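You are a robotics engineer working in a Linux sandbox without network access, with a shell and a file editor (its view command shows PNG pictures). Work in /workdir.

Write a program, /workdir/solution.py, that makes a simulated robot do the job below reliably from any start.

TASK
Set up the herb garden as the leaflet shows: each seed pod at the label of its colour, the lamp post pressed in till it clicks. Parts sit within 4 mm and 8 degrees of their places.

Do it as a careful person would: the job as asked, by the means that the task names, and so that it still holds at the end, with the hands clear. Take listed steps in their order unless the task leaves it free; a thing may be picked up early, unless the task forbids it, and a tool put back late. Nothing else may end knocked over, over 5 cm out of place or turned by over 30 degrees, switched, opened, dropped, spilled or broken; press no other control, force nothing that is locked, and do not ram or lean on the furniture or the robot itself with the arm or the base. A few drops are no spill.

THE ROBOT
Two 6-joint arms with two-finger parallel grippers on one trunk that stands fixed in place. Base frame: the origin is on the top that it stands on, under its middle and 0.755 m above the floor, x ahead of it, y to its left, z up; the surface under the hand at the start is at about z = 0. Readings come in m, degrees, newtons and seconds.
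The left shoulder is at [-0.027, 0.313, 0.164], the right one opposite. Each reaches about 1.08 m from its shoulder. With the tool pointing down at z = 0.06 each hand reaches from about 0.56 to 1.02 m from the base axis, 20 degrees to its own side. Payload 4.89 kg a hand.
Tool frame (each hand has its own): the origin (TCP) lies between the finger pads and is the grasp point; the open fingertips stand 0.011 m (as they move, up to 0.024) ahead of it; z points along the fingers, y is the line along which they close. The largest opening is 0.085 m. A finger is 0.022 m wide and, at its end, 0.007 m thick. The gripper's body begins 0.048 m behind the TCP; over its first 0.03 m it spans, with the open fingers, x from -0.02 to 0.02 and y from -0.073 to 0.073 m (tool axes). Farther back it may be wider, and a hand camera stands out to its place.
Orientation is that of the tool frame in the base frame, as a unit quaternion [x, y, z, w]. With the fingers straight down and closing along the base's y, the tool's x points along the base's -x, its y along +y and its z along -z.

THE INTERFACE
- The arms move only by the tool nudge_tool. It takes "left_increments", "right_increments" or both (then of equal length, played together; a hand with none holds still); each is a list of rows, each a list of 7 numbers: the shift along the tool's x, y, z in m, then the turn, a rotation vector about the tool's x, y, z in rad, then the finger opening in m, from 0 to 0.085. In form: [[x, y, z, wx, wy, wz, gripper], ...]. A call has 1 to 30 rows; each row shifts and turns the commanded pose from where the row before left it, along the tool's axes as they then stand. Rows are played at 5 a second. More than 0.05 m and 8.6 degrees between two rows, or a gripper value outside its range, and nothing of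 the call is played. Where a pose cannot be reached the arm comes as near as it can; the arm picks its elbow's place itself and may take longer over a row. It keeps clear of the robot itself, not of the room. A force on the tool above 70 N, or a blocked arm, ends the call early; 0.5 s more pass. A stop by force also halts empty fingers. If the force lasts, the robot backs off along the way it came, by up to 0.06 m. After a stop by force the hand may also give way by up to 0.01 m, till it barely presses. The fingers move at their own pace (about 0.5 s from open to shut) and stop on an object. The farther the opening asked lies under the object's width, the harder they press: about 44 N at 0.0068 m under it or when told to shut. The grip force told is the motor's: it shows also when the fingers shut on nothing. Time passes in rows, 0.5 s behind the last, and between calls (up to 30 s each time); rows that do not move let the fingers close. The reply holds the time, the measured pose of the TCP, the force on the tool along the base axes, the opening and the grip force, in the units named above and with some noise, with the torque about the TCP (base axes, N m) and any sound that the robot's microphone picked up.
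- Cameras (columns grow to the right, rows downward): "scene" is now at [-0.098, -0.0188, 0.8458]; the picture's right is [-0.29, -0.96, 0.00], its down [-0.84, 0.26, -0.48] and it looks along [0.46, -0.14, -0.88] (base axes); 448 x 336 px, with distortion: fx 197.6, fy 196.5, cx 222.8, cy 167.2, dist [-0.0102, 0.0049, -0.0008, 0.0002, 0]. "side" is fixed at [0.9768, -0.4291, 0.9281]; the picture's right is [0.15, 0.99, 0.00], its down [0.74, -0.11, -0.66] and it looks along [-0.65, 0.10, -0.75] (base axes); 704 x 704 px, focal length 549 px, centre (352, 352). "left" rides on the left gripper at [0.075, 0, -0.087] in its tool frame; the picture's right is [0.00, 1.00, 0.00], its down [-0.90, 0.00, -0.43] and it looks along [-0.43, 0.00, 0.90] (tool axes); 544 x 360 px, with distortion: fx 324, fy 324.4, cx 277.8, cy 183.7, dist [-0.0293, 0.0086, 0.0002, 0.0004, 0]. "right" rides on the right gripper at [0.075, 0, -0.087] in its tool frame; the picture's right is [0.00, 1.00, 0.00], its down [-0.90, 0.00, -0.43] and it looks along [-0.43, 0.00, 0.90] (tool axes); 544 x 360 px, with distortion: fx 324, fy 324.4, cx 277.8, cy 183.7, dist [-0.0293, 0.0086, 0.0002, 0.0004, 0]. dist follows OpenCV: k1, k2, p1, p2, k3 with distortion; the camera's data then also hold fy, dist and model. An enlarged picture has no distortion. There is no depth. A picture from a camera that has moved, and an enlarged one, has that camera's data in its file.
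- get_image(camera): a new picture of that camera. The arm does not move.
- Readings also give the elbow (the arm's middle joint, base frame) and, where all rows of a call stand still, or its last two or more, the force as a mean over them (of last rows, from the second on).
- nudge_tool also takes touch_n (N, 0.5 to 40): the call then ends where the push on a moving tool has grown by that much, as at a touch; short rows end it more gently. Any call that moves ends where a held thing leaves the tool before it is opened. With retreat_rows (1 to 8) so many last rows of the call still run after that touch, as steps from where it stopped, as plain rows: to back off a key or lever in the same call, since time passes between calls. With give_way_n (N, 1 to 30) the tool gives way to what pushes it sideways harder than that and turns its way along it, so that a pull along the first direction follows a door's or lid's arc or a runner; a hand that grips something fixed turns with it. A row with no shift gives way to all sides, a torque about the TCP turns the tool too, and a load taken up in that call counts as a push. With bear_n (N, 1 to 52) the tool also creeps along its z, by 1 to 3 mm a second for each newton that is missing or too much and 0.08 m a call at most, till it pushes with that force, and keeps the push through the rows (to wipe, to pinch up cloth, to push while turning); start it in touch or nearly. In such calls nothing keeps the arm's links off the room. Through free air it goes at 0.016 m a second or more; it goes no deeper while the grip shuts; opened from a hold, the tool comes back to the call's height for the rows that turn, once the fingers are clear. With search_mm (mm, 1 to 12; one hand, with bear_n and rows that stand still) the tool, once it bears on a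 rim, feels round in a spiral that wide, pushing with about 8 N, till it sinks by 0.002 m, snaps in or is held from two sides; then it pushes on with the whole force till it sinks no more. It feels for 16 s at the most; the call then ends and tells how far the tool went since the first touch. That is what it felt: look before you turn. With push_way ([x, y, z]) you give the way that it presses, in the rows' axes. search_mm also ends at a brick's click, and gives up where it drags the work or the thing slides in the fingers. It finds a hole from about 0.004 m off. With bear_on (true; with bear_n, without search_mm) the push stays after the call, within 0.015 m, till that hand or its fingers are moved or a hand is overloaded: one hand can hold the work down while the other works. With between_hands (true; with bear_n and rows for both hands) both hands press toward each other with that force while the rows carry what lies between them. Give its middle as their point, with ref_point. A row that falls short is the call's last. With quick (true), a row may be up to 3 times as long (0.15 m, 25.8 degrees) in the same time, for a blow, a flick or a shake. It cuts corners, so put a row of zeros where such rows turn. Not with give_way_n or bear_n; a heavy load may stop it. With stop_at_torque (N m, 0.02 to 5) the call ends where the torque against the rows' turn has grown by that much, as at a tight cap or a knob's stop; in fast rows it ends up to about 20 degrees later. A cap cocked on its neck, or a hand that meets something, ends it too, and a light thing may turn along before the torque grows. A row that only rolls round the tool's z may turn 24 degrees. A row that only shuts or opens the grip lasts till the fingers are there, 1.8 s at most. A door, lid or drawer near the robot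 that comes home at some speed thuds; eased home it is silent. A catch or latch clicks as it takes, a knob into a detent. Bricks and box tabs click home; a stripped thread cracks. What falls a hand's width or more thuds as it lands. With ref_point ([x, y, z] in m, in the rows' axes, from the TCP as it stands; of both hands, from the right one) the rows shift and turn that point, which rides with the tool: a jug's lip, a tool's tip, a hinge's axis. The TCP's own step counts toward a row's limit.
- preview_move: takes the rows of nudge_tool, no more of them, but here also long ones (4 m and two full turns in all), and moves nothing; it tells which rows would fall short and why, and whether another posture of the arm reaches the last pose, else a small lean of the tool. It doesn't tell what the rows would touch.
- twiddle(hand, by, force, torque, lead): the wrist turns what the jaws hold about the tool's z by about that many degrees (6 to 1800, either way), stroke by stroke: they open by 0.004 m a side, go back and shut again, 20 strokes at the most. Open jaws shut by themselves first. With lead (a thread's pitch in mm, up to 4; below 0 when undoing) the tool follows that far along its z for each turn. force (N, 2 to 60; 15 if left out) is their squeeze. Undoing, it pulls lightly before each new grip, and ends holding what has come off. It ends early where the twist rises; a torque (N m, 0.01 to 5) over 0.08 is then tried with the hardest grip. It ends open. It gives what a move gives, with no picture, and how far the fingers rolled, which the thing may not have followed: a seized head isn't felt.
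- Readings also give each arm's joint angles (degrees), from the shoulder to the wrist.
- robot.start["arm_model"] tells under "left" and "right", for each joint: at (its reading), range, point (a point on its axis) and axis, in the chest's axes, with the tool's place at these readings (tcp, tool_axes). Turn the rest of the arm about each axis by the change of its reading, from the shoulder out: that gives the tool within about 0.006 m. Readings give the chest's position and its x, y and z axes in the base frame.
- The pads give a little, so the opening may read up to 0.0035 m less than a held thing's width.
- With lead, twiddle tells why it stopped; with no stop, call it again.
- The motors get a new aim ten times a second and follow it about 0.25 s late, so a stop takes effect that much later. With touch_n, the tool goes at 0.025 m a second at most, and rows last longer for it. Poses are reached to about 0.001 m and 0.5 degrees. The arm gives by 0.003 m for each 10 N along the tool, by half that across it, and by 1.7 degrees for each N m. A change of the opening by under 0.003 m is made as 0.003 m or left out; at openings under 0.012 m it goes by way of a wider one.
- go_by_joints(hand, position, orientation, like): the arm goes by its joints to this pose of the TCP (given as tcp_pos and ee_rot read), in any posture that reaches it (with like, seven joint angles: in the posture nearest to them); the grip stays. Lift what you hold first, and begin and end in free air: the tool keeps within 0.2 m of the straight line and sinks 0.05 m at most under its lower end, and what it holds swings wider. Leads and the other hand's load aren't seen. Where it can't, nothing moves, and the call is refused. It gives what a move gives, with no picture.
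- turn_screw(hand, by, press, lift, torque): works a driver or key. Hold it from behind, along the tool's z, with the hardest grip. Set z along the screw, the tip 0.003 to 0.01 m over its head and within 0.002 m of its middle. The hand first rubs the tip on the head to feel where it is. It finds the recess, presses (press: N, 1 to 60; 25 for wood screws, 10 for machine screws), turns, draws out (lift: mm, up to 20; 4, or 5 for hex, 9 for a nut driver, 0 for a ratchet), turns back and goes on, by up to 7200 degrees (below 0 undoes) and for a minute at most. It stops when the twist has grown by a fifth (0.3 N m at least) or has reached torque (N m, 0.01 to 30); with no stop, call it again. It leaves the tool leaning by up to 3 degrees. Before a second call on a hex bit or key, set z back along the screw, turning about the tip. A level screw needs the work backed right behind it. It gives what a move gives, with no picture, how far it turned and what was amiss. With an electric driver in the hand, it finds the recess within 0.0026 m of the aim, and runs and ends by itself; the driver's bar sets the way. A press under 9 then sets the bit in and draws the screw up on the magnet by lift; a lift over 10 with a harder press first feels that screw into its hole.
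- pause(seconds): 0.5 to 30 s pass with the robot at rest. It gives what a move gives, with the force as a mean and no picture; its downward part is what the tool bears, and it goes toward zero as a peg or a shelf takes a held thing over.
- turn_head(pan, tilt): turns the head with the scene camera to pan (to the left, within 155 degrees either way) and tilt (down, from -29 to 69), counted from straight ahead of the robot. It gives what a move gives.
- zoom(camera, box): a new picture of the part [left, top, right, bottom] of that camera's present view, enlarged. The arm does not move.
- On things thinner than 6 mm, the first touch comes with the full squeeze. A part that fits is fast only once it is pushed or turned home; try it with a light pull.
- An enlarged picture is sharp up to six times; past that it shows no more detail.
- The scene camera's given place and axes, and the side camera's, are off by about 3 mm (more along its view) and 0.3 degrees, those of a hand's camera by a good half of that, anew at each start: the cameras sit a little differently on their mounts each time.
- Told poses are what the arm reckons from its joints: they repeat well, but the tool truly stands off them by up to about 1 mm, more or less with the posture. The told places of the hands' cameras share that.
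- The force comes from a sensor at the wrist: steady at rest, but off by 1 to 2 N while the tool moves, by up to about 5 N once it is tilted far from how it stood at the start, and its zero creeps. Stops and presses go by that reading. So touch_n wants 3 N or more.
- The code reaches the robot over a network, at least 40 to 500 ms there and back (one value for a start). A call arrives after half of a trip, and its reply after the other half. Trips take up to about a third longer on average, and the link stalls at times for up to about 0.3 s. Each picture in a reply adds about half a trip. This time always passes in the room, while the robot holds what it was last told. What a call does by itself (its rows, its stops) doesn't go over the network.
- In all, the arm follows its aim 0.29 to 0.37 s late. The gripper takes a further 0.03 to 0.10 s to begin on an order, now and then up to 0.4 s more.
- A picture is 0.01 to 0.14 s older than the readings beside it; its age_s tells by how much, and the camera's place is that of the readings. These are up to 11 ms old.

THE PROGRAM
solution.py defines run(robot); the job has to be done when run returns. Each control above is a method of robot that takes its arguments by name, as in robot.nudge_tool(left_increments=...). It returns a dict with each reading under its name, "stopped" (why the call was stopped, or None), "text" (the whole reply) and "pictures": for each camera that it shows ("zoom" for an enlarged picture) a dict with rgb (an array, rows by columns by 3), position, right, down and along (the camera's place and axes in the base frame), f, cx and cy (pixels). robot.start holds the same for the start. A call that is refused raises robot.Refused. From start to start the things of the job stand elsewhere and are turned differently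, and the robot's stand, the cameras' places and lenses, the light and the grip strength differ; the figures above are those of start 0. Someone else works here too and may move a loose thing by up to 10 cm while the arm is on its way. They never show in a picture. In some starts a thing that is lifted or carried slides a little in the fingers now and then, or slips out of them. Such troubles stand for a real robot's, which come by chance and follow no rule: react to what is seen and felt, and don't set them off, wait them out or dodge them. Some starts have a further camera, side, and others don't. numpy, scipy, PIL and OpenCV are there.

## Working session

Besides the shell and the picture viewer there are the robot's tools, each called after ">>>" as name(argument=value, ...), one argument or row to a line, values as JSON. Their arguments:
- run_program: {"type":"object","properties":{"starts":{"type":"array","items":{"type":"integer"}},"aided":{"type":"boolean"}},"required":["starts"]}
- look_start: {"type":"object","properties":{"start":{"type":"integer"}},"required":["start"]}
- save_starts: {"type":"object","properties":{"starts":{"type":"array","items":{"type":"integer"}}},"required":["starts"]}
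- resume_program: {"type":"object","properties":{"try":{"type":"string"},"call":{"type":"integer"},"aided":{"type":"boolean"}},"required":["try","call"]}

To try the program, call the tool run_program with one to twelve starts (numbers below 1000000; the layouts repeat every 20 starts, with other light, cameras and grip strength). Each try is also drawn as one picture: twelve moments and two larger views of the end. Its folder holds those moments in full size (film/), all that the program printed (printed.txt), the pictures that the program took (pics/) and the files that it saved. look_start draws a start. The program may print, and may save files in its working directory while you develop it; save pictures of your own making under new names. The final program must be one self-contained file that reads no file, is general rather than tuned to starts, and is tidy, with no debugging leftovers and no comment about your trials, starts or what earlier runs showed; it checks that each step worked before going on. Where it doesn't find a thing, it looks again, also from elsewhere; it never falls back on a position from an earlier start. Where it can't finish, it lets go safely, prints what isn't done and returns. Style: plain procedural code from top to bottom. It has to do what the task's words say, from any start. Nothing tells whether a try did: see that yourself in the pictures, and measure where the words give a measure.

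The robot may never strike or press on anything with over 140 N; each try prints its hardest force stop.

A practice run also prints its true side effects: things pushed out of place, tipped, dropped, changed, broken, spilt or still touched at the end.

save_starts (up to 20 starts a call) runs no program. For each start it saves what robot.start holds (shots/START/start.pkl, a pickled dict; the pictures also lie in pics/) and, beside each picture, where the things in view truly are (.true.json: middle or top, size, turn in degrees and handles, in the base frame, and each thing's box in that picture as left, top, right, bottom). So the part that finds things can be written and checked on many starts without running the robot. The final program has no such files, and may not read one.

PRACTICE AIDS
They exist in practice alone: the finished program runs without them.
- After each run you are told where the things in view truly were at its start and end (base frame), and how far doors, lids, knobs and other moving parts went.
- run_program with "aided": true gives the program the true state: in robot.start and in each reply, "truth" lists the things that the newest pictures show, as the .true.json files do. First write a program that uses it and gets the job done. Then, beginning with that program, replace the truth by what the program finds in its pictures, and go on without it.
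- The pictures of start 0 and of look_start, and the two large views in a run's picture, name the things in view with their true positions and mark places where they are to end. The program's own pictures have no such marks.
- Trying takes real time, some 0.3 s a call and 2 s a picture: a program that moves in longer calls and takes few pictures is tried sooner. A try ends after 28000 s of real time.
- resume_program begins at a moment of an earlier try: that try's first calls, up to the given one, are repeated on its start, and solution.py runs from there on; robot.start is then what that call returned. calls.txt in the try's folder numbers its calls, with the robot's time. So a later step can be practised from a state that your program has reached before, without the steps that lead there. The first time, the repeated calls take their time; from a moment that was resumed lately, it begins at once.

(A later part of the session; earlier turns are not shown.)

```bash
cd /workdir; for s in 27 33; do python3 dev/story.py 022_start$s circulator 600; done; echo; grep -c "left the tool" runs/0{14,15,16,21,22}*/{log,printed}.txt 2>/dev/null | grep -v ":0"
```

```text
circulator:  . garden [296.0 -163.6] 26.0 0.9 (v0 t6)  . garden [296.2 -163.9] 26.0 0.8 (v1 t12) SAB 8 [248.6 -7.3 112.] hover0.50 v9 hover0.50 v11 hover0.50 v13 fallen(223,-13,19)91/0.7 (240,6,64)85/0.6 (562,21,18)90/0.6 v14 ex[221 -14 25]t87 l5 q0.7T v15 ex[220 -16 14]t89 l-1 q0.8T v16 np0 np0 plan d2.5 t49.4/40.0 fallen(227,-10,22)160/0.8 (219,-16,23)92/0.7 (247,5,65)89/0.6 v19 ex[220 -16 2]t175 l-17 q1.0T v20 ex[220 -16 19]t0 l0 q0.7T v21  [left t=264] [216.9 -219.7 128.5] [0.0, -0.1, 6.0] stops so far: 1, the hardest at 106 N | stopped in row 4 (left hand): the force on the tool passed  . garden [338.5 -126.4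] 26.2 0.9 (v25 t286)  . garden [338.8 -126.6] 26.2 0.8 (v26 t291) fallen(225,-12,21)149/0.7 (220,-17,24)94/0.7 (239,10,65)91/0.6 v27 ex[220 -18 17]t3 l-1 q0.9T v28 ex[219 -17 18]t0 l-1 q0.8T v29 OK v33 
deck: SAB 16 [307.1 181.1 120.4] fallen(227,168,48)14/0.8 (v36 t406) v36 ex[228 169 47]t15 l-1 q0.8T v37 ex[228 168 47]t13 l1 q0.8T v38 SLID [0.2 1.1 0.3 2.1 1.5 0.2] v40 OK v41 
gauge: SAB 8 [366.3 -15.8 126.7] OK v48 
basket 1: OK v56 
basket 2: SAB 6 [425. -323.1 123.4] OK v62 
basket 3: SAB 18 [374.1 -222.9 123.8] fallen(238,-375,26)171/0.5 (v65 t670) v65 ex[247 -380 57]t178 l32 q0.9T v66 ex[247 -379 30]t0 l6 q0.7T v67 OK v70 
basket 4: SAB 8 [380. -213.1 123.4] fallen(387,-273,20)75/0.7 (526,-325,21)73/0.5 (v73 v73 ex[387 -271 18]t75 l-0 q0.6T v74 ex[387 -271 17]t75 l-0 q0.7T v75 np0 plan d8.3 t35.7/40.0 OK v78 
basket 5: SAB 13 [400.4 -244. 99.6] OK v84 
pod 1: OK v89 
pod 2: SLID [1.0 1.3 -1.4 0.1 1.1 0.0] v92 OK v93 
pod 3: OK v97 
pod 4: OK v101 
pod 5: SAB 7 [364.9 -400.2 85.6] fallen(176,-197,94)97/0.7 (345,-386,16)85/0.7 (185,-217,94)97/0.6 v104 ex[345 -386 19]t85 l6 q0.9T v105 ex[345 -386 18]t85 l6 q0.9T v106 np0 plan d7.1 t35.1/49.9 OK v109 
dome 1: OK v114 
dome 2: SAB 16 [399.9 -261.6 74.1] OK v121 
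dome 3: hover0.40 v123 SAB 14 [394.8 -332. 73.8] OK v130 
dome 4: hover0.40 v132 SAB 12 [359.2 -422.3 75.5] OK v139 
dome 5: hover0.30 v141 hover0.40 v143 fallen(480,-119,66)90/0.8 (370,-304,21)179/0.7 (748,-367,24)87/0.6 v145 ex[476 -112 57]t89 l35 q0.9T v146 ex[473 -111 64]t98 l44 q0.5T v147 np0 np0 np0 np0 fallen(481,-117,66)91/0.8 (370,-304,21)179/0.7 (641,-556,24)89/0.6 v149 ex[476 -112 59]t89 l37 q0.9T v150 ex[476 -112 60]t89 l38 q0.5T v151 np0 np0 np0 np0 fallen(481,-116,66)90/0.8 (637,-552,24)89/0.7 (370,-304,21)179/0.6 v153 ex[480 -102 45]t86 l23 q0.9T v154 ex[480 -102 40]t86 l17 q0.5T v155 np0 np0 np0 np0 fallen(481,-116,66)90/0.8 (640,-554,24)89/0.7 (370,-304,21)178/0.6 v157 ex[480 -102 45]t86 l23 q0.9T v158 ex[480 -102 44]t86 l22 q0.5T v159 np0 np0 np0 np0 fallen(481,-116,66)90/0.8 (370,-304,21)179/0.6 (743,-367,24)87/0.6 v161 ex[480 -102 46]t87 l24 q0.9T v162 ex[482 -102 21]t109 l-0 q0.5F v163 ex[368 -304 61]t2 l42 q0.7T v164 ex[368 -304 30]t21 l5 q0.5T v165 hover0.40 v166 fallen(370,-304,21)179/0.6 (745,-366,24)86/0.6 (351,-195,66)97/0.6 v168 ex[369 -303 49]t2 l30 q0.7T v169 ex[371 -305 34]t4 l14 q0.4T v170 ex[749 -369 23]t88 l0 q0.5F v171 ex[346 -182 38]t90 l16 q0.4T v172 fallen(418,-151,24)80/1.0 (237,-240,24)81/1.0 (418,-143,66)81/0.8 v173 ex[408 -145 53]t88 l31 q1.0T v174 ex[406 -147 27]t88 l5 q0.6T v175 np0 np0 np0 np0 fallen(481,-116,66)90/0.7 (370,-304,21)179/0.6 (756,-368,24)86/0.6 v177 ex[476 -112 58]t89 l36 q0.9T v178 ex[476 -112 60]t89 l38 q0.5T v179 np0 np0 np0 np0 fallen(749,-367,24)87/0.6 (578,-332,24)88/0.6 (290,-319,24)87/0.5 v181 ex[749 -364 23]t87 l0 q0.5F v182 ex[568 -330 24]t89 l2 q0.7T v183 ex[568 -330 24]t89 l2 q0.3T v184 ex[292 -319 34]t88 l12 q0.5F v185 fallen(239,-239,24)81/1.0 (418,-151,24)80/1.0 (407,-148,66)81/0.8 v186 ex[242 -227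 52]t88 l30 q0.8T v187 ex[244 -225 60]t88 l38 q0.6T v188 np0 np0 np0 np0 
Stopped: the dome 5 could not be put in.: 
Not done: dome 5, post, lamp: 
:

circulator:  . garden [359.2 -138.1] 18.7 0.9 (v0 t4) SAB 18 [266.2 -62.5 137.1] OK v13 
deck: SAB 4 [351.6 245. 96.1] OK v19 
gauge: SAB 9 [383.7 -36. 127.4] fallen(405,13,11)77/0.5 (v22 t225) v22 ex[405 14 10]t82 l-0 q0.6T v23 ex[405 16 18]t68 l-0 q0.6T v24 np0 plan d14.0 t49.1/19.9 fallen(405,12,11)78/0.4 (v26 t275) v26 ex[405 14 10]t81 l-0 q0.6T v27 ex[405 16 17]t67 l-0 q0.7T v28 np0 plan d12.9 t27.8/39.9 OK v32 
basket 1: SAB 16 [392.7 -236.6 147.9] fallen(525,-323,21)75/0.5 (v39 t394) v39 ex[537 -317 9]t85 l-11 q0.7F v40 OK v44 
basket 2: hover0.00 v46 SAB 11 [433.5 -211.5 148.5] OK v52 
basket 3: SAB 18 [384.8 -243. 122.6] fallen(525,-324,21)74/0.5 (v55 t534) v55 ex[537 -313 8]t85 l-12 q0.7F v56 OK v60 
basket 4: SAB 16 [372.6 -256.5 123.] fallen(389,-293,20)75/0.6 (525,-319,21)73/0.5 (239,-376,27)176/0.5 v63 ex[390 -292 19]t75 l0 q0.7T v64 ex[390 -292 17]t75 l-0 q0.7T v65 np0 plan d10.3 t55.7/19.9 OK v68 
basket 5: OK v72 
pod 1: SAB 19 [349.5 -237.1 160.5] OK v79 
pod 2: SAB 4 [277. -426. 87.3] SLID [-0.8 -0.2 1.9 0.0 1.6 0.0] v84 OK v85 
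pod 3: OK v89 
pod 4: OK v93 
pod 5: OK v97 
dome 1: SAB 20 [404.7 -271.5 90.6] OK v104 
dome 2: OK v109 
dome 3: SAB 13 [428.7 -335.8 73.5] OK v116 
dome 4: SAB 5 [353. -506.2 74.2] OK v123 
dome 5: SAB 8 [321.1 -497.2 75.5] OK v130 
post: SAB 12 [389.8 -35.3 259.] fallen(704,23,11)90/0.7 (655,33,11)88/0.7 (656,33,11)92/0.7 v133 ex[684 28 33]t89 l26 q0.8T v134 ex[684 28 31]t87 l20 q0.3T v135 ex[659 27 12]t88 l2 q0.2F v136 ex[659 27 12]t86 l-0 q0.2F v137 fallen(603,-145,88)92/0.6 (390,-72,88)90/0.6 (276,-114,51)90/0.6 v138 ex[590 -150 104]t93 l91 q0.4T v139 ex[393 -70 66]t104 l36 q0.8T v140 ex[393 -70 64]t104 l34 q0.6T v141 np0 np0 np0 fallen(694,25,11)91/0.7 (639,37,11)88/0.6 (602,-38,88)98/0.6 v142 ex[713 24 -13]t87 l-25 q0.6T v143 ex[713 24 -10]t88 l-21 q0.3F v144 ex[631 36 21]t100 l-1 q0.4T v145 ex[590 -35 100]t91 l90 q0.5T v146 ex[589 -36 126]t89 l117 q0.5T v147 np0 np0 np0 fallen(694,26,11)91/0.7 (588,48,11)92/0.6 (608,44,11)89/0.6 v148 ex[703 20 -30]t86 l-42 q0.6T v149 ex[704 23 -61]t74 l-94 q0.3F v150 ex[595 43 -11]t92 l-20 q0.4F v151 ex[606 45 20]t89 l12 q0.5F v152 fallen(389,-72,88)91/0.6 (315,30,53)90/0.6 (602,-146,88)92/0.6 v153 ex[392 -71 70]t104 l40 q0.8T v154 ex[393 -71 74]t89 l66 q0.7T v155 np0 np0 np0 fallen(702,23,11)90/0.7 (637,37,11)92/0.6 (608,43,11)89/0.6 v156 ex[689 27 36]t91 l26 q0.8T v157 ex[689 23 30]t98 l9 q0.3T v158 ex[630 38 16]t93 l2 q0.3F v159 ex[603 47 25]t89 l16 q0.3F v160 fallen(276,-113,51)90/0.7 (276,-113,51)90/0.7 (389,-72,88)91/0.6 v161 ex[279 -109 57]t102 l29 q0.6T v162 ex[282 -109 73]t90 l66 q0.6T v163 np0 np0 np0 fallen(602,-38,88)98/0.6 (595,46,11)88/0.6 (614,42,11)86/0.6 v164 ex[602 -43 87]t90 l78 q0.4F v165 ex[602 48 9]t98 l-12 q0.5F v166 ex[598 51 37]t88 l26 q0.5F v167 fallen(276,-113,51)90/0.7 (390,-72,88)90/0.6 (603,-145,88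)91/0.6 v168 ex[279 -109 60]t104 l30 q0.8T v169 ex[289 -107 75]t89 l67 q0.7T v170 np0 np0 np0 fallen(659,33,11)93/0.8 (587,48,11)93/0.7 (600,50,53)85/0.6 v171 ex[655 33 10]t0 l-84 q0.4F v172 ex[581 47 5]t89 l-1 q0.3F v173 ex[605 47 44]t84 l26 q0.4F v174 fallen(276,-113,51)90/0.7 (276,-113,51)90/0.7 (603,-145,88)88/0.6 v175 ex[281 -109 82]t110 l43 q0.6T v176 ex[286 -107 75]t89 l67 q0.6T v177 np0 np0 np0 fallen(599,45,11)89/0.6 (635,55,9)90/0.6 (590,72,90)86/0.5 v178 ex[601 50 12]t100 l-12 q0.5F v179 ex[640 59 11]t85 l-1 q0.5T v180 ex[645 57 -2]t90 l-11 q0.5T v181 ex[610 68 80]t109 l40 q0.5F v182 fallen(276,-113,51)90/0.7 (389,-72,88)91/0.6 (599,-142,90)91/0.6 v183 ex[278 -109 54]t102 l26 q0.8T v184 ex[288 -105 74]t90 l64 q0.6T v185 np0 np0 np0 fallen(637,37,11)92/0.6 (602,-38,88)97/0.6 (600,50,53)86/0.6 v186 ex[647 32 -4]t85 l-19 q0.4F v187 ex[602 -42 82]t90 l73 q0.5T v188 ex[602 -46 65]t90 l55 q0.5T v189 np0 np0 np0 fallen(597,55,90)95/0.6 (600,50,53)86/0.6 (586,53,53)90/0.6 v190 ex[609 58 79]t66 l36 q0.5F v191 ex[593 45 37]t85 l23 q0.5F v192 ex[591 59 60]t103 l31 q0.4T v193 fallen(390,-72,88)88/0.6 (276,-114,51)90/0.6 (603,-142,88)91/0.6 v194 ex[393 -71 68]t98 l47 q0.9T v195 ex[392 -71 75]t90 l68 q0.6T v196 np0 np0 np0 
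Stopped: the post could not be put in.: 
Not done: post, lamp: 
:

runs/014_start3/printed.txt:1
runs/014_start6/printed.txt:1
runs/015_start0/log.txt:1
runs/015_start1/log.txt:1
runs/015_start9/log.txt:1
runs/016_start0/log.txt:1
runs/016_start10/log.txt:1
runs/016_start3/log.txt:1
runs/021_start0/log.txt:3
runs/021_start1/log.txt:1
runs/021_start10/log.txt:1
runs/021_start3/log.txt:1
runs/021_start6/log.txt:1
```

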